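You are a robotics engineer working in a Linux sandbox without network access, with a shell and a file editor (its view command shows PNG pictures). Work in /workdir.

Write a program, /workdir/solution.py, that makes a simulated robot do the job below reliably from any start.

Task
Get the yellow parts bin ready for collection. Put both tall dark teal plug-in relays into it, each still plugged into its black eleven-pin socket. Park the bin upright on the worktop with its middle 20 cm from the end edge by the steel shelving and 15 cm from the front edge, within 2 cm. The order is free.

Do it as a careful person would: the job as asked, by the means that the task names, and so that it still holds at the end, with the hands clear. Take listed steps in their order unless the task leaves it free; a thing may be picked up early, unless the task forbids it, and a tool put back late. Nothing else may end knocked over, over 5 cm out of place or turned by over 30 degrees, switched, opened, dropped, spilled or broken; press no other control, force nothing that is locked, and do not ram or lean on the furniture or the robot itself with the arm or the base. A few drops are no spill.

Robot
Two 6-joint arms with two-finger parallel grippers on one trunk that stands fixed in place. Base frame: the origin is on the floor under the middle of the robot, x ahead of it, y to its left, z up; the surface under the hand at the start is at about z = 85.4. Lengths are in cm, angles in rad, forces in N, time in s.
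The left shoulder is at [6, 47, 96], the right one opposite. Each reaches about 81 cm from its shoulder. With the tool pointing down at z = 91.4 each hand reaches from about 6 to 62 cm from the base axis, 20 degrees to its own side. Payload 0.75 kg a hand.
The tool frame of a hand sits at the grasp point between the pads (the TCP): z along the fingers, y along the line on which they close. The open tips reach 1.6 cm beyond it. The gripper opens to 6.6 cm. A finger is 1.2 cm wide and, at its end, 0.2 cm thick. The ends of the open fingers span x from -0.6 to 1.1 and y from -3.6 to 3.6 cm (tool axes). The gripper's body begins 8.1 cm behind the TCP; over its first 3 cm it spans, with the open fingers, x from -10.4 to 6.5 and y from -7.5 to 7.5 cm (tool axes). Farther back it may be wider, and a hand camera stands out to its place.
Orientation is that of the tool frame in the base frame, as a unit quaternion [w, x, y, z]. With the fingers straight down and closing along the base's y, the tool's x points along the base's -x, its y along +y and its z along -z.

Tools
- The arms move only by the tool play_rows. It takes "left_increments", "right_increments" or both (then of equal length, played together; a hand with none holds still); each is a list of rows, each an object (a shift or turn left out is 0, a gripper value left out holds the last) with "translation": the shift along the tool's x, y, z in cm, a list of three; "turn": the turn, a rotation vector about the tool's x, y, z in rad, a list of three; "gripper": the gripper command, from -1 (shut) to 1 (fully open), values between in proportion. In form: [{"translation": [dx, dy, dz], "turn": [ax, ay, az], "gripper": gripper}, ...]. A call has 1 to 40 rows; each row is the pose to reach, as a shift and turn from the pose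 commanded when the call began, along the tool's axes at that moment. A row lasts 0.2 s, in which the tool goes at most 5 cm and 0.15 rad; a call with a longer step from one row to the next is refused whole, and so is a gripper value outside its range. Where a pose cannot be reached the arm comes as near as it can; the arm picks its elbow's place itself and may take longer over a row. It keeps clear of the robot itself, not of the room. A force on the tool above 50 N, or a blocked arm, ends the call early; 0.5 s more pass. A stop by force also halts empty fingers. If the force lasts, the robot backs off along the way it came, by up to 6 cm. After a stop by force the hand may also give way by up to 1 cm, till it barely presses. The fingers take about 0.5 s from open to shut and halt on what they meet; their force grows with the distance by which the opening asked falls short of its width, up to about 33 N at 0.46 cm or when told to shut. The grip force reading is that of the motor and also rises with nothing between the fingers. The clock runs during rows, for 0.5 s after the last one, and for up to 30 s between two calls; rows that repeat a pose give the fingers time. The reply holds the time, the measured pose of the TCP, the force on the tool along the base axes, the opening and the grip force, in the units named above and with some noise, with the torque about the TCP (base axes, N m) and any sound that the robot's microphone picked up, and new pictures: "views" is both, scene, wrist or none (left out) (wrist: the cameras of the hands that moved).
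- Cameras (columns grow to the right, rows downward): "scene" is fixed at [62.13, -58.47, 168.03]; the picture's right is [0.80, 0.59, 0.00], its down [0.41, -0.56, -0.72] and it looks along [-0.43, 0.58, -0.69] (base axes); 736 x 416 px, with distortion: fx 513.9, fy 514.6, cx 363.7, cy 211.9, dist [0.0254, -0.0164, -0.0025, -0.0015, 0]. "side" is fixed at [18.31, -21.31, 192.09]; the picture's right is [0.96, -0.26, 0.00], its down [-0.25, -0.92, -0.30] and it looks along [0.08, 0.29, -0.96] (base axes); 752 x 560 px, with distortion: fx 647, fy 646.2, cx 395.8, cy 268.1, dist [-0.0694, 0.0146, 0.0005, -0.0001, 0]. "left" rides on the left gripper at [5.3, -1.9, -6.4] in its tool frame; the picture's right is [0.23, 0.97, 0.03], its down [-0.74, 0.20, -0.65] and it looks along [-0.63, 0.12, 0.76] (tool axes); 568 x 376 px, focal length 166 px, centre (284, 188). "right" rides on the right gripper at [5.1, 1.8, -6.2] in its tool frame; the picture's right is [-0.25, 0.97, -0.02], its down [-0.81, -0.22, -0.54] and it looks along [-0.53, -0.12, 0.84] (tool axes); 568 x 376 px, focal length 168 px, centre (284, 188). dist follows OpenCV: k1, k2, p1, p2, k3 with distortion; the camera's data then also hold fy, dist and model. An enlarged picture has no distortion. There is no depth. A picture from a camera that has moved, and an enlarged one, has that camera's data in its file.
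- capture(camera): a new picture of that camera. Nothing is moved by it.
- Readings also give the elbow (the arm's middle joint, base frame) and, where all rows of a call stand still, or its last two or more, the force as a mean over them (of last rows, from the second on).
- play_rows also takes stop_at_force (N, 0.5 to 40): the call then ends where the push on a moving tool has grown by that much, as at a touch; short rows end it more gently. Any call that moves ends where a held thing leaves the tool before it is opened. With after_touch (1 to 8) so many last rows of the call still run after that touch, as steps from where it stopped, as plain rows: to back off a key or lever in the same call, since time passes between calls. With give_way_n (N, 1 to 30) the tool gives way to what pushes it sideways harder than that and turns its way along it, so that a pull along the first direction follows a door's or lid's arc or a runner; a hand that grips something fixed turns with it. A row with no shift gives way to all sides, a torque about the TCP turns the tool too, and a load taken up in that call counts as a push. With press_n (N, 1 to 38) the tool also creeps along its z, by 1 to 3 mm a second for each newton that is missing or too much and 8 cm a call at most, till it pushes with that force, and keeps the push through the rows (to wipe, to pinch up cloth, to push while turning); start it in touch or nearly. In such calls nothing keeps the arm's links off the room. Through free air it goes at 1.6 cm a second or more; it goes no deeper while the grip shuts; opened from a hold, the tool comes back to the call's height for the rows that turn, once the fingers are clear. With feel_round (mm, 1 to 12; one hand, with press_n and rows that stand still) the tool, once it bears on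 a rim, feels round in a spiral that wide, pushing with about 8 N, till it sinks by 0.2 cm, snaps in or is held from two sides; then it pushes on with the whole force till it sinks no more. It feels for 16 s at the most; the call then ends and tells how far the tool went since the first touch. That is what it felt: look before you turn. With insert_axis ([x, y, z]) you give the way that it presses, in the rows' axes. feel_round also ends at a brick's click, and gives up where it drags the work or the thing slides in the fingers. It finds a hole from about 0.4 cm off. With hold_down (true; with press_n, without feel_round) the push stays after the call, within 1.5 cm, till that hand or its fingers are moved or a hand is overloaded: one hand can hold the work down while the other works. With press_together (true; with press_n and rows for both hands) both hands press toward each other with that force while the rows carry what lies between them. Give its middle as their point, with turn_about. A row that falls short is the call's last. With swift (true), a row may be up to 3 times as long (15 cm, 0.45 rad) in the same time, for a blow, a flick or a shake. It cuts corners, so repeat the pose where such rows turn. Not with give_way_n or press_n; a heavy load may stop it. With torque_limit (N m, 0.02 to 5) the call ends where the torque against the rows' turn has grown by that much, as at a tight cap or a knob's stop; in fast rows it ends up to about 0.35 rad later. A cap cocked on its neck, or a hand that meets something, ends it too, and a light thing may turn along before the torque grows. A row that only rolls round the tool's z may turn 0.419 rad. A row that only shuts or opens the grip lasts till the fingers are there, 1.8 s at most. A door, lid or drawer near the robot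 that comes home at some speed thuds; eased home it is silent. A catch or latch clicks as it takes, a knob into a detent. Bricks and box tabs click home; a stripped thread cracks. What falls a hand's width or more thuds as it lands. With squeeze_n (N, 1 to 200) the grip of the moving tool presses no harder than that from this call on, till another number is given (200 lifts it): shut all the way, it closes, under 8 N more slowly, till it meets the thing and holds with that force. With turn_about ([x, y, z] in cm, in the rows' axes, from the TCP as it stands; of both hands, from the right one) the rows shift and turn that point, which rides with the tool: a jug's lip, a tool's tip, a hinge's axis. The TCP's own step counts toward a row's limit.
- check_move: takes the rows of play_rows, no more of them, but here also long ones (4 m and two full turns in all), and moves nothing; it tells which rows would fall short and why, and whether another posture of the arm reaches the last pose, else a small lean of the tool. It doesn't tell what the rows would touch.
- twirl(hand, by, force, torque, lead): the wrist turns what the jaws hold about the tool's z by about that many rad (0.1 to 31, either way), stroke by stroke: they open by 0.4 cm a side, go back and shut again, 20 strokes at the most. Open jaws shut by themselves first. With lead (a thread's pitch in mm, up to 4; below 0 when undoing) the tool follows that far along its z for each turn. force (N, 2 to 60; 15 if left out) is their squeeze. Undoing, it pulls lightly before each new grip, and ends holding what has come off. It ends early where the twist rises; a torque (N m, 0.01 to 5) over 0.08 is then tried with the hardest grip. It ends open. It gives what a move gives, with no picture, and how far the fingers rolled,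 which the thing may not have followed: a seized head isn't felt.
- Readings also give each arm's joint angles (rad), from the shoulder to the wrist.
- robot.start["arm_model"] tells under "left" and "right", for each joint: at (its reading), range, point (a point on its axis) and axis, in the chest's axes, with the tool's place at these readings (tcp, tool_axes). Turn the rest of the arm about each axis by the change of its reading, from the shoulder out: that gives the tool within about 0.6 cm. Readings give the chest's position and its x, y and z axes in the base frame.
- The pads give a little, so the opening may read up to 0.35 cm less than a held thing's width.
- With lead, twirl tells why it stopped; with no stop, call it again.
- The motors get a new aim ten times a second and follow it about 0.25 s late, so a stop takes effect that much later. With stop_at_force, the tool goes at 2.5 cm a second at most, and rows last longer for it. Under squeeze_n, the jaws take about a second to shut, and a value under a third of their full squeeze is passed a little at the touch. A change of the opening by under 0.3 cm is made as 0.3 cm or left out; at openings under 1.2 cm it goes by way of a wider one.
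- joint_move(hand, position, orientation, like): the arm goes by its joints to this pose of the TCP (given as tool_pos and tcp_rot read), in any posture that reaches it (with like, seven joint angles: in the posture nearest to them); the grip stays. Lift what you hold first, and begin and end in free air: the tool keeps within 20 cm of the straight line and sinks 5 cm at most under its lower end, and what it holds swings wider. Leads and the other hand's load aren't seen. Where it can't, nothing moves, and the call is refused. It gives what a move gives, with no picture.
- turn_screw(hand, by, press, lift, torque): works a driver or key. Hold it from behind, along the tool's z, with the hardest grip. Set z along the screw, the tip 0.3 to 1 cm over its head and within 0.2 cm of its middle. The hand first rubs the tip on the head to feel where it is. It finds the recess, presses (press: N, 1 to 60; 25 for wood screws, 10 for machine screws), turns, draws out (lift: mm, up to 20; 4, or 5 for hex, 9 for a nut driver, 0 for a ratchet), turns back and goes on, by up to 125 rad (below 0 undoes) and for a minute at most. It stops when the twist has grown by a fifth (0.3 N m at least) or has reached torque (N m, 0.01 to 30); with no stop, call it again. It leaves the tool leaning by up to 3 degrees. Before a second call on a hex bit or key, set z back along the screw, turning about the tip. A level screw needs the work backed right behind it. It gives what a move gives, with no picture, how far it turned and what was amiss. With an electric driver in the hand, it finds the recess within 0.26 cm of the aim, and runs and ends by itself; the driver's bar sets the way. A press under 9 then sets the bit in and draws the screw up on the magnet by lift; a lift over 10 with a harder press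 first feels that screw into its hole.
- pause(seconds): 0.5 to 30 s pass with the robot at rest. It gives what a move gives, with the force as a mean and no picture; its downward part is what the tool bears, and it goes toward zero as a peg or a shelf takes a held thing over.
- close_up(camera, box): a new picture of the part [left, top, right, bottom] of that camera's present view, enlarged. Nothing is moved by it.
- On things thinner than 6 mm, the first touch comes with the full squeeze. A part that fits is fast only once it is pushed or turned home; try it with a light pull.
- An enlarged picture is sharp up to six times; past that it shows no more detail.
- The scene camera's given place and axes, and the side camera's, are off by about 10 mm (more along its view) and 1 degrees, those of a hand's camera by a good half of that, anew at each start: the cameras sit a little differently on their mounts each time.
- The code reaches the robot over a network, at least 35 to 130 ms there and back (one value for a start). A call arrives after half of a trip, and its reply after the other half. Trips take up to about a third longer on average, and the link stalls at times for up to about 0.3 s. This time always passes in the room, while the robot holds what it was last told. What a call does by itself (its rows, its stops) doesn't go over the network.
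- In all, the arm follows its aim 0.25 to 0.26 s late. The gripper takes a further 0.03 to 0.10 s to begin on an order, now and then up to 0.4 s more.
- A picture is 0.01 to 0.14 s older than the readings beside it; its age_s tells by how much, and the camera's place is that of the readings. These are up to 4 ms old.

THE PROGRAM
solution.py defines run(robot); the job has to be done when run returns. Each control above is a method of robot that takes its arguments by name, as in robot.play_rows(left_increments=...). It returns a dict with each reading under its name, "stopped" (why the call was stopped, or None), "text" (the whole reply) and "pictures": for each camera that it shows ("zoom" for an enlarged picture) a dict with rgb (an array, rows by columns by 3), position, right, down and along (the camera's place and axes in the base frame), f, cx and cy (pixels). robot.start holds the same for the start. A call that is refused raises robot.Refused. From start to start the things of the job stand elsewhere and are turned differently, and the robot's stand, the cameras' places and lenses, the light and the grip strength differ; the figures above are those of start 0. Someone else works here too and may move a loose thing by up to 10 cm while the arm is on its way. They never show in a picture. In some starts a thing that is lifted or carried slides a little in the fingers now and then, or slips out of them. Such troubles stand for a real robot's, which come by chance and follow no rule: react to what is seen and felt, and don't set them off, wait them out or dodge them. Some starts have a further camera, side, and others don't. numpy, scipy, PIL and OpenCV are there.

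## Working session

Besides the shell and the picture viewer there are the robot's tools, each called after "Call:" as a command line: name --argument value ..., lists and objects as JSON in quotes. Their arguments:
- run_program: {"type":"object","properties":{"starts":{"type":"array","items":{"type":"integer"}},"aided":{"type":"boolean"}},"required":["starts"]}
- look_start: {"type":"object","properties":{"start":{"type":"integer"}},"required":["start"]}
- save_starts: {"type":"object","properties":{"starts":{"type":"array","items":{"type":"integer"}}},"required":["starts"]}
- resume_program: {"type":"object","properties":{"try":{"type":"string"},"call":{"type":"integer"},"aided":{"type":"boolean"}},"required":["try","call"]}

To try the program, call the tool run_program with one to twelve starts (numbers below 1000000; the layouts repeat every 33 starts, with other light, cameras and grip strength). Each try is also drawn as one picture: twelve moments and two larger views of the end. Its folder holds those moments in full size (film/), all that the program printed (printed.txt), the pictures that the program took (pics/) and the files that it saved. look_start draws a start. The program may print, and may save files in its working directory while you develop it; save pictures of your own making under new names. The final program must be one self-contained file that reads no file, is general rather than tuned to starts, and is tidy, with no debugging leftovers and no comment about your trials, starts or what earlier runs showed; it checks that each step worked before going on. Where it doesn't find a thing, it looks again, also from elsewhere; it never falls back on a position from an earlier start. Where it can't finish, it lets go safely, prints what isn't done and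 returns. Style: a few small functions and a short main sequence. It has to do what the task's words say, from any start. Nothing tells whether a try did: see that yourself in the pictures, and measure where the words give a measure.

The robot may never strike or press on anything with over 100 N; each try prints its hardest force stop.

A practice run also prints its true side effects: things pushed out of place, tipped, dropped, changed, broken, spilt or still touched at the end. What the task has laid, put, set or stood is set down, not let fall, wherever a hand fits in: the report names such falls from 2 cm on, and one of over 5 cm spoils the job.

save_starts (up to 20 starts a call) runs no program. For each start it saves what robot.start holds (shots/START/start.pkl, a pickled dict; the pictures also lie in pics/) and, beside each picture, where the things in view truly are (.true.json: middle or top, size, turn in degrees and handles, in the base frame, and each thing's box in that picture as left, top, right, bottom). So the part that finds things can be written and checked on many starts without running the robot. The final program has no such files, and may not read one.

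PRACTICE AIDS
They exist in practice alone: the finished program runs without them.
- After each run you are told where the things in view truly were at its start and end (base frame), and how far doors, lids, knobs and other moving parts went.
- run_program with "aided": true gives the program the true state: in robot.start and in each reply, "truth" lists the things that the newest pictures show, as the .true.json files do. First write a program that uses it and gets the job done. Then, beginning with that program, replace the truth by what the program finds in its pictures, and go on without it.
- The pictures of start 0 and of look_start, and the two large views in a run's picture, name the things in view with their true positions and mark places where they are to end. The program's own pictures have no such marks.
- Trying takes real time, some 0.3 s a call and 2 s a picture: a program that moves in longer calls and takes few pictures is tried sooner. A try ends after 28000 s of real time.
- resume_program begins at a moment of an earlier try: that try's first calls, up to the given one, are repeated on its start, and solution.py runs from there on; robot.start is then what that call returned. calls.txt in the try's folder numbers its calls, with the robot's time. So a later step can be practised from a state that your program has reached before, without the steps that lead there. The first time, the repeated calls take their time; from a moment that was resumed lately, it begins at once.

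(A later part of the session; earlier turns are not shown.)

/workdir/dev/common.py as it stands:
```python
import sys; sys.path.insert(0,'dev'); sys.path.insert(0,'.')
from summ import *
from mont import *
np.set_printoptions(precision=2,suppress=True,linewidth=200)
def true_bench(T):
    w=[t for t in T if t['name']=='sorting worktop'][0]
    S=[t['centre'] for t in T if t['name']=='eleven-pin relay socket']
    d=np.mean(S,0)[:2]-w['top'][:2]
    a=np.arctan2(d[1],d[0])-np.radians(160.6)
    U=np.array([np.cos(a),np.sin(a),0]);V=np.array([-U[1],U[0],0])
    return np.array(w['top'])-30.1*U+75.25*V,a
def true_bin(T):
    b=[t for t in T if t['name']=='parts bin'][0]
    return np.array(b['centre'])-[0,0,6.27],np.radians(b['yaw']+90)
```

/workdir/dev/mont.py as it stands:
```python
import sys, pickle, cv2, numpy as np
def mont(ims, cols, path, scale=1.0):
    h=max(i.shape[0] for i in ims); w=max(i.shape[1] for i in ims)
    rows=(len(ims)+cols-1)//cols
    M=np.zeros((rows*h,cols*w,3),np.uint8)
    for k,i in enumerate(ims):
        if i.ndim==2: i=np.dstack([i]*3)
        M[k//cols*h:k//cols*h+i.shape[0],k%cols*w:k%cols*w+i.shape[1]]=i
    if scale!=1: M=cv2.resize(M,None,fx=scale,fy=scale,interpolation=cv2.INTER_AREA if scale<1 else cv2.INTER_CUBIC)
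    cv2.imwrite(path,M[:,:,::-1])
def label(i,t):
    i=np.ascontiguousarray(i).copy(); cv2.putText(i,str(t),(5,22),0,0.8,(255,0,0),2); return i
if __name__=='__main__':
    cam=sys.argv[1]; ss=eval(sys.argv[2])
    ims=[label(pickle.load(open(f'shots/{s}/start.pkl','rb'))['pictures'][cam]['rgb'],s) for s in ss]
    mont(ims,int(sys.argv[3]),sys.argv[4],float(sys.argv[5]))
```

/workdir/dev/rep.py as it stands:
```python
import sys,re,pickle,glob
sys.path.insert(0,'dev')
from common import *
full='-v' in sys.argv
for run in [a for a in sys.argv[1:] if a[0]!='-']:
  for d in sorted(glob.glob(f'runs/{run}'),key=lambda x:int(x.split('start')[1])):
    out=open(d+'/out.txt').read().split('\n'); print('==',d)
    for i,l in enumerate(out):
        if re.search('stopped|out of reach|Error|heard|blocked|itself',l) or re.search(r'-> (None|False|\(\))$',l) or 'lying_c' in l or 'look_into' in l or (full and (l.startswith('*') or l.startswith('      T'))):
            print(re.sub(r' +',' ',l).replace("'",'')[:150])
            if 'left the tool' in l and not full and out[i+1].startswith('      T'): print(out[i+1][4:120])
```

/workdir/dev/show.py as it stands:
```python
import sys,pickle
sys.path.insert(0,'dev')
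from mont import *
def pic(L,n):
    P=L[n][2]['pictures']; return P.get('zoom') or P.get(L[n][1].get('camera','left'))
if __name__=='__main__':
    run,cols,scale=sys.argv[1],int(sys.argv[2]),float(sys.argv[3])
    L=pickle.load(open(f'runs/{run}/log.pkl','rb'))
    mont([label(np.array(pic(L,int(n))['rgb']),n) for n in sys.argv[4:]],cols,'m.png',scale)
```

Call:
run_program --starts '[2,13,18,21,22,27,28,31]' --aided true

```text
start 2: the program ran to its end; ended at 332 s after 231 calls; force stops 0; side effects: none; picture: runs/011_start2/film.png
truly, at the start (base frame, cm): eleven-pin relay socket middle [35.1, -24.3, 87.1], turned -96.0 degrees; parts bin middle [39.6, 9.4, 92.2], turned -96.0 degrees; eleven-pin relay socket middle [34.6, -28.4, 87.1], turned -96.0 degrees; sorting worktop top [56.4, -36.5, 85.9], turned -96.0 degrees; relay test button middle [35.1, -24.8, 94.2], slid to -0.0 (shut 0.0, open 0.2); relay test button middle [34.6, -28.9, 94.2], slid to -0.0 (shut 0.0, open 0.2); teal plug-in relay middle [35.1, -24.3, 90.5], turned -96.0 degrees; eight-pin relay socket middle [35.2, -19.3, 87.1], turned -92.0 degrees; teal plug-in relay middle [34.6, -28.4, 90.5], turned -96.0 degrees; miniature relay middle [45.1, -16.1, 87.0], turned -102.0 degrees; miniature relay middle [44.4, -19.2, 87.0], turned -96.0 degrees; relay armature middle [42.7, -22.9, 87.5], slid to -0.0 (shut 0.0, open 0.2); eight-pin relay middle [45.3, -23.2, 87.7], turned -96.0 degrees; relay armature middle [42.9, -26.6, 87.5], slid to -0.0 (shut 0.0, open 0.2); eleven-pin relay middle [45.5, -26.8, 87.7], turned -94.0 degrees; overload relay middle [33.7, -35.6, 89.2], turned -95.0 degrees
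truly, at the end (base frame, cm): eleven-pin relay socket middle [51.9, 19.7, 87.5], turned -5.0 degrees; parts bin middle [46.8, 20.4, 92.2], turned -97.0 degrees; eleven-pin relay socket middle [42.7, 20.6, 87.5], turned -3.0 degrees; sorting worktop top [56.4, -36.5, 85.9], turned -96.0 degrees; 0.1-30 s delay dial middle [38.9, -45.8, 98.5], turned to 0.0 degrees (shut -135.0, open 135.0); overload relay middle [33.7, -35.6, 89.2], turned -95.0 degrees; 10-180 s delay dial middle [30.3, -44.4, 91.3], turned to -0.0 degrees (shut -135.0, open 135.0); relay test button middle [43.2, 20.7, 94.6], slid to -0.0 (shut 0.0, open 0.2); timer release catch middle [36.8, -45.8, 95.1], turned to -0.0 degrees (shut 0.0, open 16.0); pneumatic timer middle [38.9, -45.8, 95.6], turned -91.0 degrees; pneumatic timer middle [30.3, -44.4, 88.4], turned -68.0 degrees; teal plug-in relay middle [42.7, 20.7, 90.9], turned -4.0 degrees; timer release catch middle [28.3, -45.1, 87.8], turned to -0.0 degrees (shut 0.0, open 16.0); overload relay middle [41.0, -35.7, 89.2], turned -93.0 degrees; eight-pin relay socket middle [35.2, -19.3, 87.1], turned -92.0 degrees; relay armature middle [42.4, -30.3, 87.5], slid to -0.0 (shut 0.0, open 0.2)
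truly, parts that move: relay test button slides from 0 (shut) to 2 (open) mm: -0 at the start, -0 to -0 on the way, -0 at the end; relay armature slides from 0 (shut) to 2 (open) mm: -0 at the start, -0 to -0 on the way, -0 at the end; 0.1-30 s delay dial turns from -135 (shut) to 135 (open) degrees: 0 at the start, 0 to 0 on the way, 0 at the end; 10-180 s delay dial turns from -135 (shut) to 135 (open) degrees: -0 at the start, -0 to -0 on the way, -0 at the end; timer release catch turns from 0 (shut) to 16 (open) degrees: -0 at the start, -0 to -0 on the way, -0 at the end; overload stop button slides from 0 (shut) to 2 (open) mm: -0 at the start, -0 to -0 on the way, -0 at the end; right screw box flap turns from 0 (shut) to 112 (open) degrees: 112 at the start, 112 to 112 on the way, 112 at the end; overload reset button slides from 0 (shut) to 2 (open) mm: -0 at the start, -0 to -0 on the way, -0 at the end

start 13: the program ran to its end; ended at 311 s after 199 calls; force stops 0; side effects: none; picture: runs/011_start13/film.png
truly, at the start (base frame, cm): eleven-pin relay socket middle [32.3, -24.9, 85.6], turned -87.0 degrees; parts bin middle [53.9, -3.6, 90.7], turned -86.0 degrees; eleven-pin relay socket middle [32.4, -29.1, 85.6], turned -87.0 degrees; sorting worktop top [55.2, -33.5, 84.4], turned -86.0 degrees; relay test button middle [32.3, -25.4, 92.7], slid to -0.0 (shut 0.0, open 0.2); relay test button middle [32.5, -29.6, 92.7], slid to -0.0 (shut 0.0, open 0.2); teal plug-in relay middle [32.3, -24.9, 89.0], turned -87.0 degrees; teal plug-in relay middle [32.4, -29.1, 89.0], turned -87.0 degrees; overload stop button middle [32.8, -34.7, 91.0], slid to -0.0 (shut 0.0, open 0.2); eight-pin relay socket middle [31.5, -20.0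, 85.6], turned -83.0 degrees; overload stop button middle [40.0, -33.6, 91.0], slid to -0.0 (shut 0.0, open 0.2); relay armature middle [39.5, -22.3, 85.9], slid to -0.0 (shut 0.0, open 0.2); miniature relay middle [40.6, -18.4, 85.5], turned -87.0 degrees; eight-pin relay middle [42.1, -22.2, 86.1], turned -87.0 degrees; miniature relay middle [40.8, -15.2, 85.5], turned -93.0 degrees; relay armature middle [40.3, -26.0, 85.9], slid to -0.0 (shut 0.0, open 0.2)
truly, at the end (base frame, cm): eleven-pin relay socket middle [41.5, 20.8, 86.0], turned 3.0 degrees; parts bin middle [36.6, 20.6, 90.7], turned -86.0 degrees; eleven-pin relay socket middle [32.7, 20.0, 86.0], turned -177.0 degrees; sorting worktop top [55.2, -33.5, 84.4], turned -86.0 degrees; relay test button middle [32.2, 19.9, 93.1], slid to -0.0 (shut 0.0, open 0.2); overload stop button middle [40.0, -33.6, 91.0], slid to -0.0 (shut 0.0, open 0.2); overload relay middle [32.2, -36.5, 87.7], turned -82.0 degrees; 0.1-30 s delay dial middle [39.5, -45.6, 97.0], turned to 0.0 degrees (shut -135.0, open 135.0); 10-180 s delay dial middle [30.7, -44.5, 89.7], turned to -0.0 degrees (shut -135.0, open 135.0); timer release catch middle [37.4, -45.9, 93.5], turned to -0.0 degrees (shut 0.0, open 16.0); pneumatic timer middle [39.5, -45.6, 94.1], turned -82.0 degrees; teal plug-in relay middle [32.7, 19.9, 89.4], turned -177.0 degrees; overload relay middle [39.9, -35.2, 87.7], turned -84.0 degrees; eight-pin relay socket middle [31.5, -20.0, 85.6], turned -83.0 degrees; pneumatic timer middle [30.7, -44.5, 86.9], turned -76.0 degrees; timer release catch middle [28.7, -45.0, 86.3], turned to -0.0 degrees (shut 0.0, open 16.0)
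truly, parts that move: relay test button slides from 0 (shut) to 2 (open) mm: -0 at the start, -0 to -0 on the way, -0 at the end; overload stop button slides from 0 (shut) to 2 (open) mm: -0 at the start, -0 to -0 on the way, -0 at the end; relay armature slides from 0 (shut) to 2 (open) mm: -0 at the start, -0 to -0 on the way, -0 at the end; 0.1-30 s delay dial turns from -135 (shut) to 135 (open) degrees: 0 at the start, 0 to 0 on the way, 0 at the end; 10-180 s delay dial turns from -135 (shut) to 135 (open) degrees: -0 at the start, -0 to -0 on the way, -0 at the end; timer release catch turns from 0 (shut) to 16 (open) degrees: -0 at the start, -0 to -0 on the way, -0 at the end; overload reset button slides from 0 (shut) to 2 (open) mm: -0 at the start, -0 to -0 on the way, -0 at the end; right screw box flap turns from 0 (shut) to 112 (open) degrees: 112 at the start, 112 to 112 on the way, 112 at the end

start 18: the program ran to its end; ended at 332 s after 219 calls; force stops 0; side effects: socket is still touched; plug relay is still touched; picture: runs/011_start18/film.png
truly, at the start (base frame, cm): eleven-pin relay socket middle [28.3, -25.4, 87.2], turned -91.0 degrees; parts bin middle [45.6, -4.7, 92.2], turned -90.0 degrees; eleven-pin relay socket middle [28.2, -29.6, 87.2], turned -91.0 degrees; sorting worktop top [50.7, -35.5, 86.0], turned -90.0 degrees; relay test button middle [28.3, -25.9, 94.2], slid to -0.0 (shut 0.0, open 0.2); relay test button middle [28.2, -30.1, 94.2], slid to -0.0 (shut 0.0, open 0.2); teal plug-in relay middle [28.3, -25.4, 90.5], turned -91.0 degrees; teal plug-in relay middle [28.2, -29.6, 90.5], turned -91.0 degrees; eight-pin relay socket middle [27.8, -20.5, 87.2], turned -87.0 degrees; miniature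 relay middle [37.4, -16.3, 87.0], turned -96.0 degrees; miniature relay middle [37.0, -19.5, 87.0], turned -90.0 degrees; relay armature middle [35.7, -23.3, 87.5], slid to -0.0 (shut 0.0, open 0.2); eight-pin relay middle [38.3, -23.3, 87.7], turned -90.0 degrees; relay armature middle [36.3, -27.0, 87.5], slid to -0.0 (shut 0.0, open 0.2); eleven-pin relay middle [38.9, -26.9, 87.7], turned -88.0 degrees; relay armature middle [36.1, -30.7, 87.5], slid to -0.0 (shut 0.0, open 0.2)
truly, at the end (base frame, cm): eleven-pin relay socket middle [42.6, 32.6, 87.6], turned -39.0 degrees; parts bin middle [39.1, 35.2, 92.2], turned -127.0 degrees; eleven-pin relay socket middle [11.6, 23.9, 85.2], turned -110.0 degrees; 0.1-30 s delay dial middle [34.1, -46.5, 98.5], turned to 0.0 degrees (shut -135.0, open 135.0); overload relay middle [28.0, -36.9, 89.3], turned -90.0 degrees; timer release catch middle [32.1, -46.7, 95.1], turned to -0.0 degrees (shut 0.0, open 16.0); pneumatic timer middle [34.1, -46.5, 95.6], turned -85.0 degrees; 10-180 s delay dial middle [25.1, -44.4, 91.3], turned to -0.0 degrees (shut -135.0, open 135.0); overload relay middle [35.2, -36.2, 89.3], turned -87.0 degrees; eight-pin relay socket middle [27.8, -20.5, 87.2], turned -87.0 degrees; relay armature middle [36.1, -30.7, 87.5], slid to -0.0 (shut 0.0, open 0.2); pneumatic timer middle [25.1, -44.4, 88.4], turned -84.0 degrees; relay armature middle [36.3, -27.0, 87.5], slid to -0.0 (shut 0.0, open 0.2); relay armature middle [35.7, -23.3, 87.5], slid to -0.0 (shut 0.0, open 0.2); eleven-pin relay middle [38.7, -30.7, 87.7], turned -90.0 degrees; timer release catch middle [23.0, -44.6, 87.9], turned to -0.0 degrees (shut 0.0, open 16.0)
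truly, parts that move: relay test button slides from 0 (shut) to 2 (open) mm: -0 at the start, -0 to -0 on the way, -0 at the end; relay armature slides from 0 (shut) to 2 (open) mm: -0 at the start, -0 to -0 on the way, -0 at the end; 0.1-30 s delay dial turns from -135 (shut) to 135 (open) degrees: 0 at the start, 0 to 0 on the way, 0 at the end; timer release catch turns from 0 (shut) to 16 (open) degrees: -0 at the start, -0 to -0 on the way, -0 at the end; 10-180 s delay dial turns from -135 (shut) to 135 (open) degrees: -0 at the start, -0 to -0 on the way, -0 at the end; overload stop button slides from 0 (shut) to 2 (open) mm: -0 at the start, -0 to -0 on the way, -0 at the end; overload reset button slides from 0 (shut) to 2 (open) mm: -0 at the start, -0 to -0 on the way, -0 at the end; right screw box flap turns from 0 (shut) to 112 (open) degrees: 112 at the start, 112 to 112 on the way, 112 at the end
Not done: a relay was not found.

start 21: the program ran to its end; ended at 529 s after 364 calls; force stops 0; side effects: socket was pushed out of place; picture: runs/011_start21/film.png
truly, at the start (base frame, cm): eleven-pin relay socket middle [39.4, -21.2, 86.5], turned -89.0 degrees; parts bin middle [47.7, 5.4, 91.6], turned -89.0 degrees; eleven-pin relay socket middle [39.4, -25.3, 86.5], turned -89.0 degrees; sorting worktop top [62.0, -30.7, 85.3], turned -89.0 degrees; relay test button middle [39.4, -21.7, 93.6], slid to -0.0 (shut 0.0, open 0.2); relay test button middle [39.4, -25.8, 93.6], slid to -0.0 (shut 0.0, open 0.2); teal plug-in relay middle [39.4, -21.2, 89.9], turned -89.0 degrees; teal plug-in relay middle [39.4, -25.3, 89.9], turned -89.0 degrees; eight-pin relay socket middle [38.8, -16.2, 86.5], turned -85.0 degrees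; relay armature middle [46.7, -18.9, 86.9], slid to -0.0 (shut 0.0, open 0.2); miniature relay middle [48.0, -15.0, 86.4], turned -89.0 degrees; miniature relay middle [48.3, -11.8, 86.4], turned -95.0 degrees; overload relay middle [39.4, -32.6, 88.6], turned -88.0 degrees; eight-pin relay middle [49.4, -18.8, 87.1], turned -89.0 degrees; relay armature middle [47.4, -22.6, 86.9], slid to -0.0 (shut 0.0, open 0.2); eleven-pin relay middle [50.0, -22.4, 87.1], turned -87.0 degrees
truly, at the end (base frame, cm): eleven-pin relay socket middle [44.3, 24.0, 87.6], turned 175.0 degrees; parts bin middle [45.6, 24.8, 91.6], turned -91.0 degrees; eleven-pin relay socket middle [47.5, 24.5, 87.6], turned 170.0 degrees; sorting worktop top [62.0, -30.7, 85.3], turned -89.0 degrees; 10-180 s delay dial middle [36.7, -43.0, 90.6], turned to -0.0 degrees (shut -135.0, open 135.0); 0.1-30 s delay dial middle [45.8, -42.1, 97.9], turned to 0.0 degrees (shut -135.0, open 135.0); overload relay middle [39.4, -32.6, 88.6], turned -88.0 degrees; pneumatic timer middle [45.8, -42.1, 95.0], turned -84.0 degrees; timer release catch middle [34.6, -42.6, 87.2], turned to -0.0 degrees (shut 0.0, open 16.0); pneumatic timer middle [36.7, -43.0, 87.8], turned -101.0 degrees; eight-pin relay socket middle [38.8, 13.3, 86.5], turned -85.0 degrees; overload relay middle [46.6, -31.7, 88.6], turned -86.0 degrees; relay test button middle [37.3, 24.3, 88.0], slid to -0.0 (shut 0.0, open 0.2); control relay middle [45.6, -42.1, 89.0], turned -84.0 degrees; teal plug-in relay middle [41.0, 24.2, 87.5], turned -111.0 degrees; auxiliary contact block middle [37.4, -50.8, 87.2], turned -89.0 degrees
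truly, parts that move: relay test button slides from 0 (shut) to 2 (open) mm: -0 at the start, -0 to -0 on the way, -0 at the end; relay armature slides from 0 (shut) to 2 (open) mm: -0 at the start, -0 to -0 on the way, -0 at the end; 10-180 s delay dial turns from -135 (shut) to 135 (open) degrees: -0 at the start, -0 to -0 on the way, -0 at the end; 0.1-30 s delay dial turns from -135 (shut) to 135 (open) degrees: 0 at the start, 0 to 0 on the way, 0 at the end; timer release catch turns from 0 (shut) to 16 (open) degrees: -0 at the start, -0 to -0 on the way, -0 at the end; timer release catch turns from 0 (shut) to 16 (open) degrees: -0 at the start, -0 to -0 on the way, -0 at the end; timer release catch turns from 0 (shut) to 16 (open) degrees: -0 at the start, -0 to -0 on the way, -0 at the end; overload stop button slides from 0 (shut) to 2 (open) mm: -0 at the start, -0 to -0 on the way, -0 at the end

start 22: the program ran to its end; ended at 238 s after 162 calls; force stops 0; side effects: none; picture: runs/011_start22/film.png
truly, at the start (base frame, cm): eleven-pin relay socket middle [36.7, -21.9, 86.3], turned -94.0 degrees; parts bin middle [49.3, 0.0, 91.3], turned -94.0 degrees; eleven-pin relay socket middle [36.4, -26.0, 86.3], turned -94.0 degrees; sorting worktop top [58.4, -33.3, 85.1], turned -94.0 degrees; relay test button middle [36.7, -22.4, 93.3], slid to -0.0 (shut 0.0, open 0.2); relay test button middle [36.3, -26.5, 93.3], slid to -0.0 (shut 0.0, open 0.2); teal plug-in relay middle [36.7, -21.9, 89.6], turned -94.0 degrees; teal plug-in relay middle [36.4, -26.0, 89.6], turned -94.0 degrees; eight-pin relay socket middle [36.5, -16.9, 86.3], turned -90.0 degrees; relay armature middle [44.2, -20.2, 86.6], slid to -0.0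 (shut 0.0, open 0.2); relay armature middle [44.9, -13.3, 86.1], slid to -0.0 (shut 0.0, open 0.2); overload relay middle [35.7, -33.3, 88.4], turned -93.0 degrees; miniature relay middle [45.8, -16.5, 86.1], turned -94.0 degrees; miniature relay middle [46.4, -13.3, 86.1], turned -100.0 degrees; eight-pin relay middle [46.8, -20.4, 86.8], turned -94.0 degrees; relay armature middle [44.6, -24.0, 86.6], slid to -0.0 (shut 0.0, open 0.2)
truly, at the end (base frame, cm): eleven-pin relay socket middle [49.2, 23.3, 86.7], turned -4.0 degrees; parts bin middle [46.5, 23.8, 91.3], turned -93.0 degrees; eleven-pin relay socket middle [41.5, 24.0, 86.7], turned -4.0 degrees; sorting worktop top [58.4, -33.3, 85.1], turned -94.0 degrees; relay test button middle [42.0, 24.1, 93.7], slid to -0.0 (shut 0.0, open 0.2); 0.1-30 s delay dial middle [41.3, -43.3, 97.6], turned to 0.0 degrees (shut -135.0, open 135.0); 10-180 s delay dial middle [33.3, -40.9, 90.4], turned to -0.0 degrees (shut -135.0, open 135.0); timer release catch middle [39.2, -43.3, 94.2], turned to -0.0 degrees (shut 0.0, open 16.0); overload relay middle [35.7, -33.3, 88.4], turned -93.0 degrees; teal plug-in relay middle [41.5, 24.1, 90.0], turned -4.0 degrees; pneumatic timer middle [41.3, -43.3, 94.7], turned -89.0 degrees; pneumatic timer middle [33.3, -40.9, 87.5], turned -99.0 degrees; timer release catch middle [31.3, -40.6, 87.0], turned to -0.0 degrees (shut 0.0, open 16.0); relay test button middle [49.7, 23.3, 93.7], slid to -0.0 (shut 0.0, open 0.2); teal plug-in relay middle [49.2, 23.3, 90.0], turned -4.0 degrees; overload relay middle [43.0, -33.0, 88.4], turned -91.0 degrees
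truly, parts that move: relay test button slides from 0 (shut) to 2 (open) mm: -0 at the start, -0 to -0 on the way, -0 at the end; relay armature slides from 0 (shut) to 2 (open) mm: -0 at the start, -0 to -0 on the way, -0 at the end; 10-180 s delay dial turns from -135 (shut) to 135 (open) degrees: -0 at the start, -0 to -0 on the way, -0 at the end; 0.1-30 s delay dial turns from -135 (shut) to 135 (open) degrees: 0 at the start, 0 to 0 on the way, 0 at the end; timer release catch turns from 0 (shut) to 16 (open) degrees: -0 at the start, -0 to -0 on the way, -0 at the end; timer release catch turns from 0 (shut) to 16 (open) degrees: -0 at the start, -0 to -0 on the way, -0 at the end; overload stop button slides from 0 (shut) to 2 (open) mm: -0 at the start, -0 to -0 on the way, -0 at the end; overload reset button slides from 0 (shut) to 2 (open) mm: -0 at the start, -0 to -0 on the way, -0 at the end

start 27: the program ran to its end; ended at 81 s after 66 calls; force stops 0; side effects: none; picture: runs/011_start27/film.png
truly, at the start (base frame, cm): eleven-pin relay socket middle [36.1, -24.1, 87.1], turned -96.0 degrees; parts bin middle [48.2, 6.8, 92.2], turned -96.0 degrees; eleven-pin relay socket middle [35.6, -28.2, 87.1], turned -96.0 degrees; sorting worktop top [57.4, -36.3, 85.9], turned -96.0 degrees; relay test button middle [35.5, -28.7, 94.2], slid to -0.0 (shut 0.0, open 0.2); teal plug-in relay middle [36.1, -24.1, 90.5], turned -96.0 degrees; eight-pin relay socket middle [36.1, -19.1, 87.1], turned -92.0 degrees; teal plug-in relay middle [35.6, -28.2, 90.5], turned -96.0 degrees; relay armature middle [44.6, -15.8, 87.0], slid to -0.0 (shut 0.0, open 0.2); relay armature middle [43.9, -19.1, 87.0], slid to -0.0 (shut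 0.0, open 0.2); miniature relay middle [46.0, -15.9, 87.0], turned -102.0 degrees; relay armature middle [43.6, -22.7, 87.4], slid to -0.0 (shut 0.0, open 0.2); miniature relay middle [45.3, -19.1, 87.0], turned -96.0 degrees; eight-pin relay middle [46.2, -23.0, 87.6], turned -96.0 degrees; relay armature middle [43.8, -26.5, 87.4], slid to -0.0 (shut 0.0, open 0.2); overload relay middle [34.7, -35.5, 89.2], turned -95.0 degrees
truly, at the end (base frame, cm): eleven-pin relay socket middle [36.1, -24.1, 87.1], turned -96.0 degrees; parts bin middle [47.9, 20.5, 92.2], turned -95.0 degrees; eleven-pin relay socket middle [35.6, -28.2, 87.1], turned -96.0 degrees; sorting worktop top [57.4, -36.3, 85.9], turned -96.0 degrees; relay test button middle [36.0, -24.6, 94.2], slid to -0.0 (shut 0.0, open 0.2); relay test button middle [35.5, -28.7, 94.2], slid to -0.0 (shut 0.0, open 0.2); teal plug-in relay middle [36.1, -24.1, 90.5], turned -96.0 degrees; teal plug-in relay middle [35.6, -28.2, 90.5], turned -96.0 degrees; overload stop button middle [35.1, -33.9, 92.5], slid to -0.0 (shut 0.0, open 0.2); overload stop button middle [42.3, -33.9, 92.5], slid to -0.0 (shut 0.0, open 0.2); overload reset button middle [35.0, -34.9, 92.5], slid to -0.0 (shut 0.0, open 0.2); overload reset button middle [42.2, -34.9, 92.5], slid to -0.0 (shut 0.0, open 0.2); relay armature middle [43.6, -22.7, 87.4], slid to -0.0 (shut 0.0, open 0.2); eight-pin relay socket middle [36.1, -19.1, 87.1], turned -92.0 degrees; overload stop button middle [49.4, -34.1, 92.5], slid to -0.0 (shut 0.0, open 0.2); eight-pin relay middle [46.2, -23.0, 87.6], turned -96.0 degrees
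truly, parts that move: relay test button slides from 0 (shut) to 2 (open) mm: -0 at the start, -0 to -0 on the way, -0 at the end; relay armature slides from 0 (shut) to 2 (open) mm: -0 at the start, -0 to -0 on the way, -0 at the end; 10-180 s delay dial turns from -135 (shut) to 135 (open) degrees: -0 at the start, -0 to -0 on the way, -0 at the end; 0.1-30 s delay dial turns from -135 (shut) to 135 (open) degrees: 0 at the start, 0 to 0 on the way, 0 at the end; timer release catch turns from 0 (shut) to 16 (open) degrees: -0 at the start, -0 to -0 on the way, -0 at the end; timer release catch turns from 0 (shut) to 16 (open) degrees: -0 at the start, -0 to -0 on the way, -0 at the end; overload stop button slides from 0 (shut) to 2 (open) mm: -0 at the start, -0 to -0 on the way, -0 at the end; right screw box flap turns from 0 (shut) to 112 (open) degrees: 112 at the start, 112 to 112 on the way, 112 at the end
Not done: a relay is out of reach.

start 28: the program ran to its end; ended at 445 s after 324 calls; force stops 0; side effects: none; picture: runs/011_start28/film.png
truly, at the start (base frame, cm): eleven-pin relay socket middle [34.9, -13.7, 85.6], turned -95.0 degrees; parts bin middle [43.3, 18.9, 90.6], turned -95.0 degrees; eleven-pin relay socket middle [34.5, -17.8, 85.6], turned -95.0 degrees; sorting worktop top [56.5, -25.4, 84.4], turned -95.0 degrees; 0.1-30 s delay dial middle [39.1, -35.1, 96.9], turned to 0.0 degrees (shut -135.0, open 135.0); pneumatic timer middle [39.1, -35.1, 94.1], turned -90.0 degrees; timer release catch middle [37.0, -35.1, 93.5], turned to -0.0 degrees (shut 0.0, open 16.0); front carton flap middle [42.3, -49.1, 92.5], turned to 128.0 degrees (shut 0.0, open 128.0); label flap middle [35.6, -52.7, 90.5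], turned to -0.0 degrees (shut 0.0, open 100.0); auxiliary contact block middle [29.3, -48.2, 86.3], turned -96.0 degrees; 10-180 s delay dial middle [30.1, -33.1, 89.7], turned to -0.0 degrees (shut -135.0, open 135.0); auxiliary contact block middle [29.9, -42.9, 86.3], turned -95.0 degrees; safety transformer middle [38.2, -45.3, 87.5], turned -96.0 degrees; bell transformer middle [36.9, -52.8, 87.4], turned -94.0 degrees; level timer range dial middle [29.5, -64.0, 90.8], turned to -0.0 degrees (shut -135.0, open 135.0); level timer mode dial middle [28.2, -63.9, 90.8], turned to -0.0 degrees (shut -135.0, open 135.0)
truly, at the end (base frame, cm): eleven-pin relay socket middle [41.2, 30.1, 86.0], turned -7.0 degrees; parts bin middle [45.3, 30.6, 90.6], turned -95.0 degrees; eleven-pin relay socket middle [47.6, 29.6, 86.0], turned -7.0 degrees; sorting worktop top [56.5, -25.4, 84.4], turned -95.0 degrees; 0.1-30 s delay dial middle [39.1, -35.1, 96.9], turned to 0.0 degrees (shut -135.0, open 135.0); timer release catch middle [37.0, -35.1, 93.5], turned to -0.0 degrees (shut 0.0, open 16.0); 10-180 s delay dial middle [30.1, -33.1, 89.7], turned to -0.0 degrees (shut -135.0, open 135.0); pneumatic timer middle [39.1, -35.1, 94.1], turned -90.0 degrees; overload stop button middle [34.1, -23.5, 91.0], slid to -0.0 (shut 0.0, open 0.2); pneumatic timer middle [30.1, -33.1, 86.8], turned -116.0 degrees; relay test button middle [41.7, 30.1, 93.0], slid to -0.0 (shut 0.0, open 0.2); timer release catch middle [28.2, -32.2, 86.3], turned to -0.0 degrees (shut 0.0, open 16.0); overload relay middle [33.7, -25.0, 87.7], turned -94.0 degrees; teal plug-in relay middle [41.2, 30.1, 89.3], turned -6.0 degrees; relay test button middle [48.1, 29.6, 93.0], slid to -0.0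 (shut 0.0, open 0.2); auxiliary contact block middle [29.9, -42.9, 86.3], turned -95.0 degrees
truly, parts that move: 0.1-30 s delay dial turns from -135 (shut) to 135 (open) degrees: 0 at the start, 0 to 0 on the way, 0 at the end; timer release catch turns from 0 (shut) to 16 (open) degrees: -0 at the start, -0 to -0 on the way, -0 at the end; front carton flap turns from 0 (shut) to 128 (open) degrees: 128 at the start, 128 to 128 on the way, 128 at the end; label flap turns from 0 (shut) to 100 (open) degrees: -0 at the start, -0 to -0 on the way, -0 at the end; 10-180 s delay dial turns from -135 (shut) to 135 (open) degrees: -0 at the start, -0 to -0 on the way, -0 at the end; level timer range dial turns from -135 (shut) to 135 (open) degrees: -0 at the start, -0 to -0 on the way, -0 at the end; level timer mode dial turns from -135 (shut) to 135 (open) degrees: -0 at the start, -0 to -0 on the way, -0 at the end; timer release catch turns from 0 (shut) to 16 (open) degrees: -0 at the start, -0 to -0 on the way, -0 at the end

start 31: the program ran to its end; ended at 258 s after 177 calls; force stops 0; side effects: none; picture: runs/011_start31/film.png
truly, at the start (base frame, cm): eleven-pin relay socket middle [31.9, -27.7, 86.9], turned -86.0 degrees; parts bin middle [39.0, 3.2, 92.0], turned -86.0 degrees; eleven-pin relay socket middle [32.2, -31.9, 86.9], turned -86.0 degrees; sorting worktop top [55.0, -36.0, 85.7], turned -86.0 degrees; relay test button middle [32.0, -28.2, 94.0], slid to -0.0 (shut 0.0, open 0.2); relay test button middle [32.2, -32.4, 94.0], slid to -0.0 (shut 0.0, open 0.2); teal plug-in relay middle [31.9, -27.7, 90.3], turned -86.0 degrees; teal plug-in relay middle [32.2, -31.9, 90.3], turned -86.0 degrees; eight-pin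 relay socket middle [31.1, -22.8, 86.9], turned -82.0 degrees; relay armature middle [38.9, -18.0, 86.8], slid to -0.0 (shut 0.0, open 0.2); relay armature middle [38.7, -21.4, 86.8], slid to -0.0 (shut 0.0, open 0.2); miniature relay middle [40.3, -17.9, 86.8], turned -92.0 degrees; relay armature middle [39.1, -25.1, 87.2], slid to -0.0 (shut 0.0, open 0.2); miniature relay middle [40.2, -21.1, 86.8], turned -86.0 degrees; eight-pin relay middle [41.8, -24.9, 87.4], turned -86.0 degrees; relay armature middle [40.0, -28.7, 87.2], slid to -0.0 (shut 0.0, open 0.2)
truly, at the end (base frame, cm): eleven-pin relay socket middle [40.0, 19.2, 87.3], turned 2.0 degrees; parts bin middle [35.2, 18.7, 92.0], turned -87.0 degrees; eleven-pin relay socket middle [30.6, 18.3, 87.3], turned 2.0 degrees; sorting worktop top [55.0, -36.0, 85.7], turned -86.0 degrees; relay test button middle [31.1, 18.3, 94.3], slid to -0.0 (shut 0.0, open 0.2); overload relay middle [32.5, -39.2, 89.0], turned -85.0 degrees; teal plug-in relay middle [30.6, 18.3, 90.7], turned 2.0 degrees; eight-pin relay socket middle [31.1, -22.8, 86.9], turned -82.0 degrees; 0.1-30 s delay dial middle [39.4, -48.3, 98.3], turned to 0.0 degrees (shut -135.0, open 135.0); 10-180 s delay dial middle [30.7, -47.4, 91.0], turned to -0.0 degrees (shut -135.0, open 135.0); timer release catch middle [37.4, -48.6, 94.8], turned to -0.0 degrees (shut 0.0, open 16.0); overload relay middle [39.7, -37.9, 89.0], turned -83.0 degrees; pneumatic timer middle [39.4, -48.3, 95.4], turned -81.0 degrees; relay armature middle [39.1, -25.1, 87.2], slid to -0.0 (shut 0.0, open 0.2); relay armature middle [40.0, -28.7, 87.2], slid to -0.0 (shut 0.0, open 0.2); relay armature middle [40.1, -32.4, 87.2], slid to -0.0 (shut 0.0, open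 0.2)
truly, parts that move: relay test button slides from 0 (shut) to 2 (open) mm: -0 at the start, -0 to -0 on the way, -0 at the end; relay armature slides from 0 (shut) to 2 (open) mm: -0 at the start, -0 to -0 on the way, -0 at the end; 0.1-30 s delay dial turns from -135 (shut) to 135 (open) degrees: 0 at the start, 0 to 0 on the way, 0 at the end; 10-180 s delay dial turns from -135 (shut) to 135 (open) degrees: -0 at the start, -0 to -0 on the way, -0 at the end; timer release catch turns from 0 (shut) to 16 (open) degrees: -0 at the start, -0 to -0 on the way, -0 at the end; overload stop button slides from 0 (shut) to 2 (open) mm: -0 at the start, -0 to -0 on the way, -0 at the end; overload reset button slides from 0 (shut) to 2 (open) mm: -0 at the start, -0 to -0 on the way, -0 at the end; right screw box flap turns from 0 (shut) to 112 (open) degrees: 112 at the start, 112 to 112 on the way, 112 at the end
```

```bash
cd /workdir && python3 dev/rep.py '011_start2' '011_start13' '011_start28' | grep -v look_into; python3 dev/rep.py -v 011_start18 | sed -n '/look_into/,$p' | grep -v 'lying_c.*(-\?0.0' | cut -c1-130 | tail -n +28 | head -70
```

```text
== runs/011_start2
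 137 198.6 l [35.66, 5.77, 103.77] gap 0.0 20.6 Fz 9.5 stopped in row 8 (left hand): the held thing left the tool; the commanded p
  T ('elev', [34.9, 6.4, 87.1], -123.0, 0)
* carry (left) -> False
* lying_candidate (V144) -> (0.00, <21.5 -17.2 89.1 -180d L>)
* lying_candidate (V146) -> (0.11, <31.7 -7.8 89.1 10d L>)
== runs/011_start13
 62 90.8 r [31.96, -29.17, 95.32] gap 0.0 20.2 Fz -0.2 stopped in row 1 (right hand): the held thing left the tool; the commanded 
  T ('elev', [31.6, -30.3, 85.6], -52.0, 0)
* carry (right) -> False
* lying_candidate (V68) -> (0.21, <32.4 -22.4 87.9 90d L>)
* lying_candidate (V70) -> (-0.00, <13.0 -44.2 87.9 -180d L>)
 153 237.8 l [31.67, 2.52, 101.27] gap 0.0 19.6 Fz 2.1 stopped in row 7 (left hand): the held thing left the tool; the commanded p
  T ('elev', [32.8, 1.5, 85.6], 95.0, 0)
* carry (left) -> False
* lying_candidate (V161) -> (-0.00, <17.3 -19.9 87.9 -180d L>)
* lying_candidate (V164) -> (-0.00, <12.3 -11.9 87.9 -180d L>)
== runs/011_start28
* lying_candidate (V100) -> (0.05, <49.7 9.1 87.7 10d L>)
* lying_candidate (V102) -> (0.41, <49.7 46.5 87.7 -110d L>)
* lying_candidate (V135) -> (-0.00, <32.7 29.5 87.7 -180d L>)
* see_relays (V135) -> ()
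* lying_candidate (V136) -> (-0.00, <32.7 29.5 87.7 -180d L>)
* lying_candidate (V257) -> (0.05, <47.7 8.5 87.7 10d L>)
* lying_candidate (V259) -> (0.38, <48.3 47.1 87.7 -125d L>)
* lying_candidate (V292) -> (0.13, <50.5 35.7 87.7 90d L>)
* see_relays (V292) -> ()
* lying_candidate (V293) -> (0.26, <50.3 35.3 87.7 90d L>)
* see_relays (V293) -> ()
* take_relay (left) -> None
 T (elev, [40.5, 20.1, 91.1], -3.0, 5)
 T (elev, [40.4, 20.2, 89.6], -3.0, 5)
 T (elev, [40.5, 20.0, 88.7], -3.0, 5)
 T (elev, [40.6, 20.0, 87.7], -2.0, 4)
* carry (left) -> True
 T (elev, [40.4, 20.1, 87.6], -1.0, 0)
* see_bin (V123) -> <35.4 20.8 86.1 0d>
* look_into_bin (left) -> (<35.4 20.8 86.1 0d>, 12.52, <31.0 20.8 90.1 0d>)
* see_bin (V125) -> <35.4 20.9 86.2 0d>
* look_into_bin (left) -> (<35.4 20.9 86.2 0d>, 12.32, <31.0 20.8 90.2 0d>)
* see_relays (V128) -> (<28.6 -30.7 92.6 92d>)
* find_relay (left) -> <28.6 -30.7 92.6 92d>
* hand_over_plan (left) -> (<31.7 -0.2 92.6 91d>, 0)
* see_relays (V130) -> (<28.2 -30.4 92.1 92d>)
* see_relays (V132) -> (<28.3 -30.3 92.2 92d>)
 T (elev, [28.1, -29.7, 87.2], -91.0, 0)
* take_relay (right) -> True
 T (elev, [27.7, -30.1, 91.1], -91.0, 2)
 T (elev, [31.1, 0.1, 90.4], -91.0, 1)
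 T (elev, [31.3, 0.6, 89.4], -91.0, 1)
 T (elev, [31.1, 0.2, 87.9], -91.0, 1)
 T (elev, [31.1, 0.2, 88.5], -91.0, 1)
 T (elev, [31.2, 0.4, 87.2], -91.0, 0)
 T (elev, [31.3, 0.5, 87.2], -91.0, 0)
* carry (right) -> True
* see_relays (V151) -> (<31.4 1.7 92.3 90d>)
* see_relays (V153) -> (<31.7 1.4 92.1 92d>)
* take_relay (left) -> True
 T (elev, [30.5, 2.3, 98.6], -88.0, 2)
 T (elev, [40.7, 27.5, 87.6], -27.0, 0) (part, [36.7, 29.5, 92.2], -115.0, 0) (elev, [31.5, 19.7, 98.0], -1.0, 4)
* see_bin (V161) -> <36.4 30.5 86.2 -25d>
 T (elev, [40.7, 27.6, 87.6], -27.0, 0) (part, [36.7, 29.6, 92.2], -115.0, 0) (elev, [31.3, 20.0, 98.5], -1.0, 4)
 163 230.7 l [32.45, 32.24, 106.62] gap 0.0 23.3 Fz 0.3 heard: thud stopped in row 7 (left hand): the held thing left the tool; th
 T (elev, [42.6, 32.6, 87.6], -39.0, 0) (part, [39.1, 35.2, 92.2], -127.0, 0) (elev, [11.6, 23.8, 85.2], 61.0, 90)
* carry (left) -> False
 T (elev, [11.6, 23.8, 85.1], 57.0, 90)
 T (elev, [11.6, 23.8, 85.1], 22.0, 90)
 T (elev, [11.6, 23.8, 85.1], -101.0, 90)
* see_bin (V167) -> <38.5 36.0 86.2 -38d>
 T (elev, [11.6, 23.8, 85.1], -103.0, 90)
* see_bin (V169) -> <38.3 35.6 86.2 -36d>
* look_into_bin (left) -> (<38.3 35.6 86.2 -36d>, 11.76, <34.7 38.2 90.2 -36d>)
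* see_relays (V171) -> (<41.6 33.1 92.1 141d>)
* lying_candidate (V173) -> (0.15, <28.7 18.0 89.3 10d L>)
* see_relays (V173) -> (<41.7 32.7 91.7 142d>)
 T (elev, [11.6, 23.8, 85.2], -103.0, 90)
 T (elev, [11.6, 23.8, 85.1], -103.0, 90)
* see_relays (V176) -> ()
 T (elev, [11.6, 23.8, 85.2], -104.0, 90)
 T (elev, [11.6, 23.8, 85.2], -105.0, 90)
* see_relays (V179) -> ()
 T (elev, [11.6, 23.8, 85.2], -106.0, 90)
* see_relays (V182) -> ()
 T (elev, [11.6, 23.8, 85.2], -107.0, 90)
* see_relays (V184) -> ()
 T (elev, [11.6, 23.8, 85.2], -108.0, 90)
* see_relays (V186) -> ()
* see_relays (V189) -> ()
 T (elev, [11.6, 23.8, 85.2], -108.0, 91)
 T (elev, [11.6, 23.8, 85.2], -109.0, 91)
* see_relays (V192) -> ()
* see_relays (V194) -> ()
* see_relays (V196) -> ()
* see_relays (V199) -> ()
 T (elev, [11.6, 23.9, 85.2], -109.0, 91)
* lying_candidate (V202) -> (0.16, <38.0 -31.4 89.3 130d L>)
* see_relays (V202) -> ()
* see_relays (V204) -> ()
 T (elev, [11.6, 23.9, 85.2], -110.0, 91)
* lying_candidate (V206) -> (0.26, <38.2 -47.2 89.3 175d L>)
```

View /workdir/runs/011_start18/film.png

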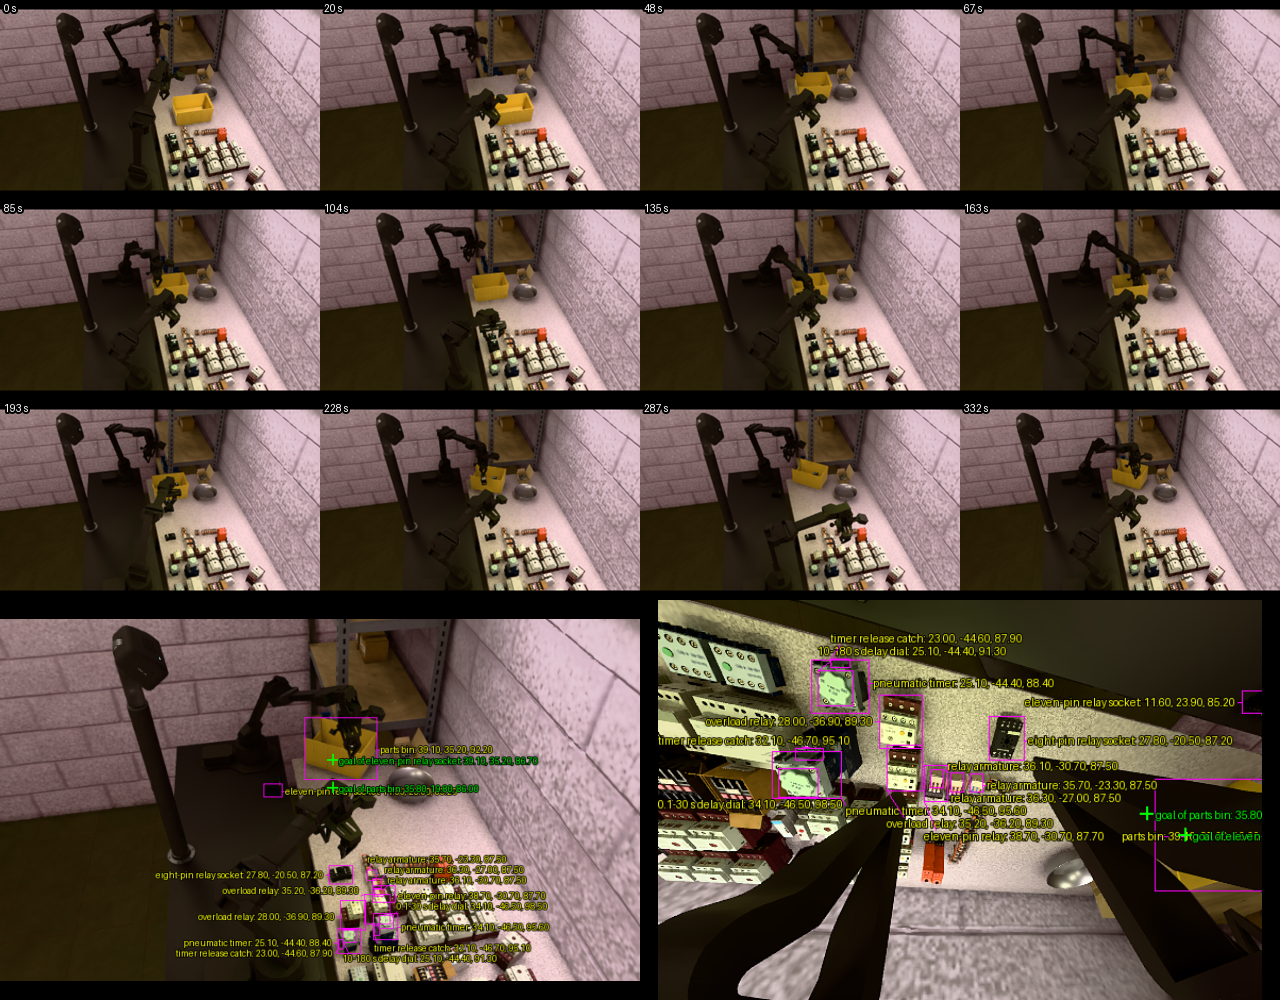

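```bash
cd /workdir && awk '$1>=153 && $1<=163 {p=1} $1==164 {p=0} p' runs/011_start18/out.txt | sed -n 1,22p| tr -s ' ' | cut -c1-150; echo ....; grep -A12 -m1 'take_relay (left) -> True' runs/011_start18/out.txt | tr -s ' '| cut -c1-150;  python3 dev/show.py 011_start18 3 0.7 153 161 102
```

```text
 154 216.1 l [31.42, 1.61, 94.51] gap 6.58 0.0 Fz 4.4
 155 217.2 l [31.61, 1.52, 93.65] gap 6.58 0.1 Fz 5.1
 156 218.4 l [31.78, 1.35, 92.85] gap 6.58 0.1 Fz 7.3
 157 219.3 l [31.76, 1.4, 92.11] gap 6.58 0.0 Fz 6.6
 158 220.5 l [31.73, 1.4, 92.04] gap 3.44 32.7 Fz 12.0
* take_relay (left) -> True
 159 222.8 l [30.72, 3.6, 106.77] gap 3.38 33.3 Fz -14.5
 T ('elev', [30.5, 2.3, 98.6], -88.0, 2)
 160 227.2 l [30.92, 20.44, 106.04] gap 3.38 33.1 Fz 5.3
 T ('elev', [40.7, 27.5, 87.6], -27.0, 0) ('part', [36.7, 29.5, 92.2], -115.0, 0) ('elev', [31.5, 19.7, 98.0], -1.0, 4)
* see_bin (V161) -> <36.4 30.5 86.2 -25d>
 162 228.3 l [30.78, 20.62, 106.6] gap 3.38 32.6 Fz -11.7
 T ('elev', [40.7, 27.6, 87.6], -27.0, 0) ('part', [36.7, 29.6, 92.2], -115.0, 0) ('elev', [31.3, 20.0, 98.5], -1.0, 4)
 163 230.7 l [32.45, 32.24, 106.62] gap 0.0 23.3 Fz 0.3 heard: thud stopped in row 7 (left hand): the held thing left the tool; the commanded p
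 T ('elev', [42.6, 32.6, 87.6], -39.0, 0) ('part', [39.1, 35.2, 92.2], -127.0, 0) ('elev', [11.6, 23.8, 85.2], 61.0, 90)
* carry (left) -> False
....
* take_relay (left) -> True
 103 141.5 l [30.42, 3.67, 107.71] gap 3.44 33.2 Fz -14.5
 T ('elev', [29.9, 2.7, 102.4], -89.0, 0)
 104 145.8 l [40.52, 20.55, 106.5] gap 3.44 33.2 Fz 1.3
 T ('elev', [40.6, 19.8, 101.4], -3.0, 3)
* see_bin (V105) -> <35.1 20.8 86.1 1d>
 106 147.1 l [40.48, 20.71, 105.09] gap 3.44 32.8 Fz 6.2
 T ('elev', [40.6, 20.0, 100.0], -3.0, 3)
 107 148.3 l [40.46, 20.8, 103.63] gap 3.44 33.5 Fz 5.0
 T ('elev', [40.6, 20.1, 98.5], -3.0, 3)
 108 149.4 l [40.39, 20.88, 102.04] gap 3.44 32.6 Fz 4.0
 T ('elev', [40.5, 20.2, 96.9], -3.0, 3)
 109 150.6 l [40.27, 20.97, 100.61] gap 3.44 32.8 Fz 3.1Traceback (most recent call last):
  File "/workdir/dev/show.py", line 9, in <module>
    mont([label(np.array(pic(L,int(n))['rgb']),n) for n in sys.argv[4:]],cols,'m.png',scale)
                         ~~~~~~~~~~~~~^^^^^^^
TypeError: 'NoneType' object is not subscriptable
```

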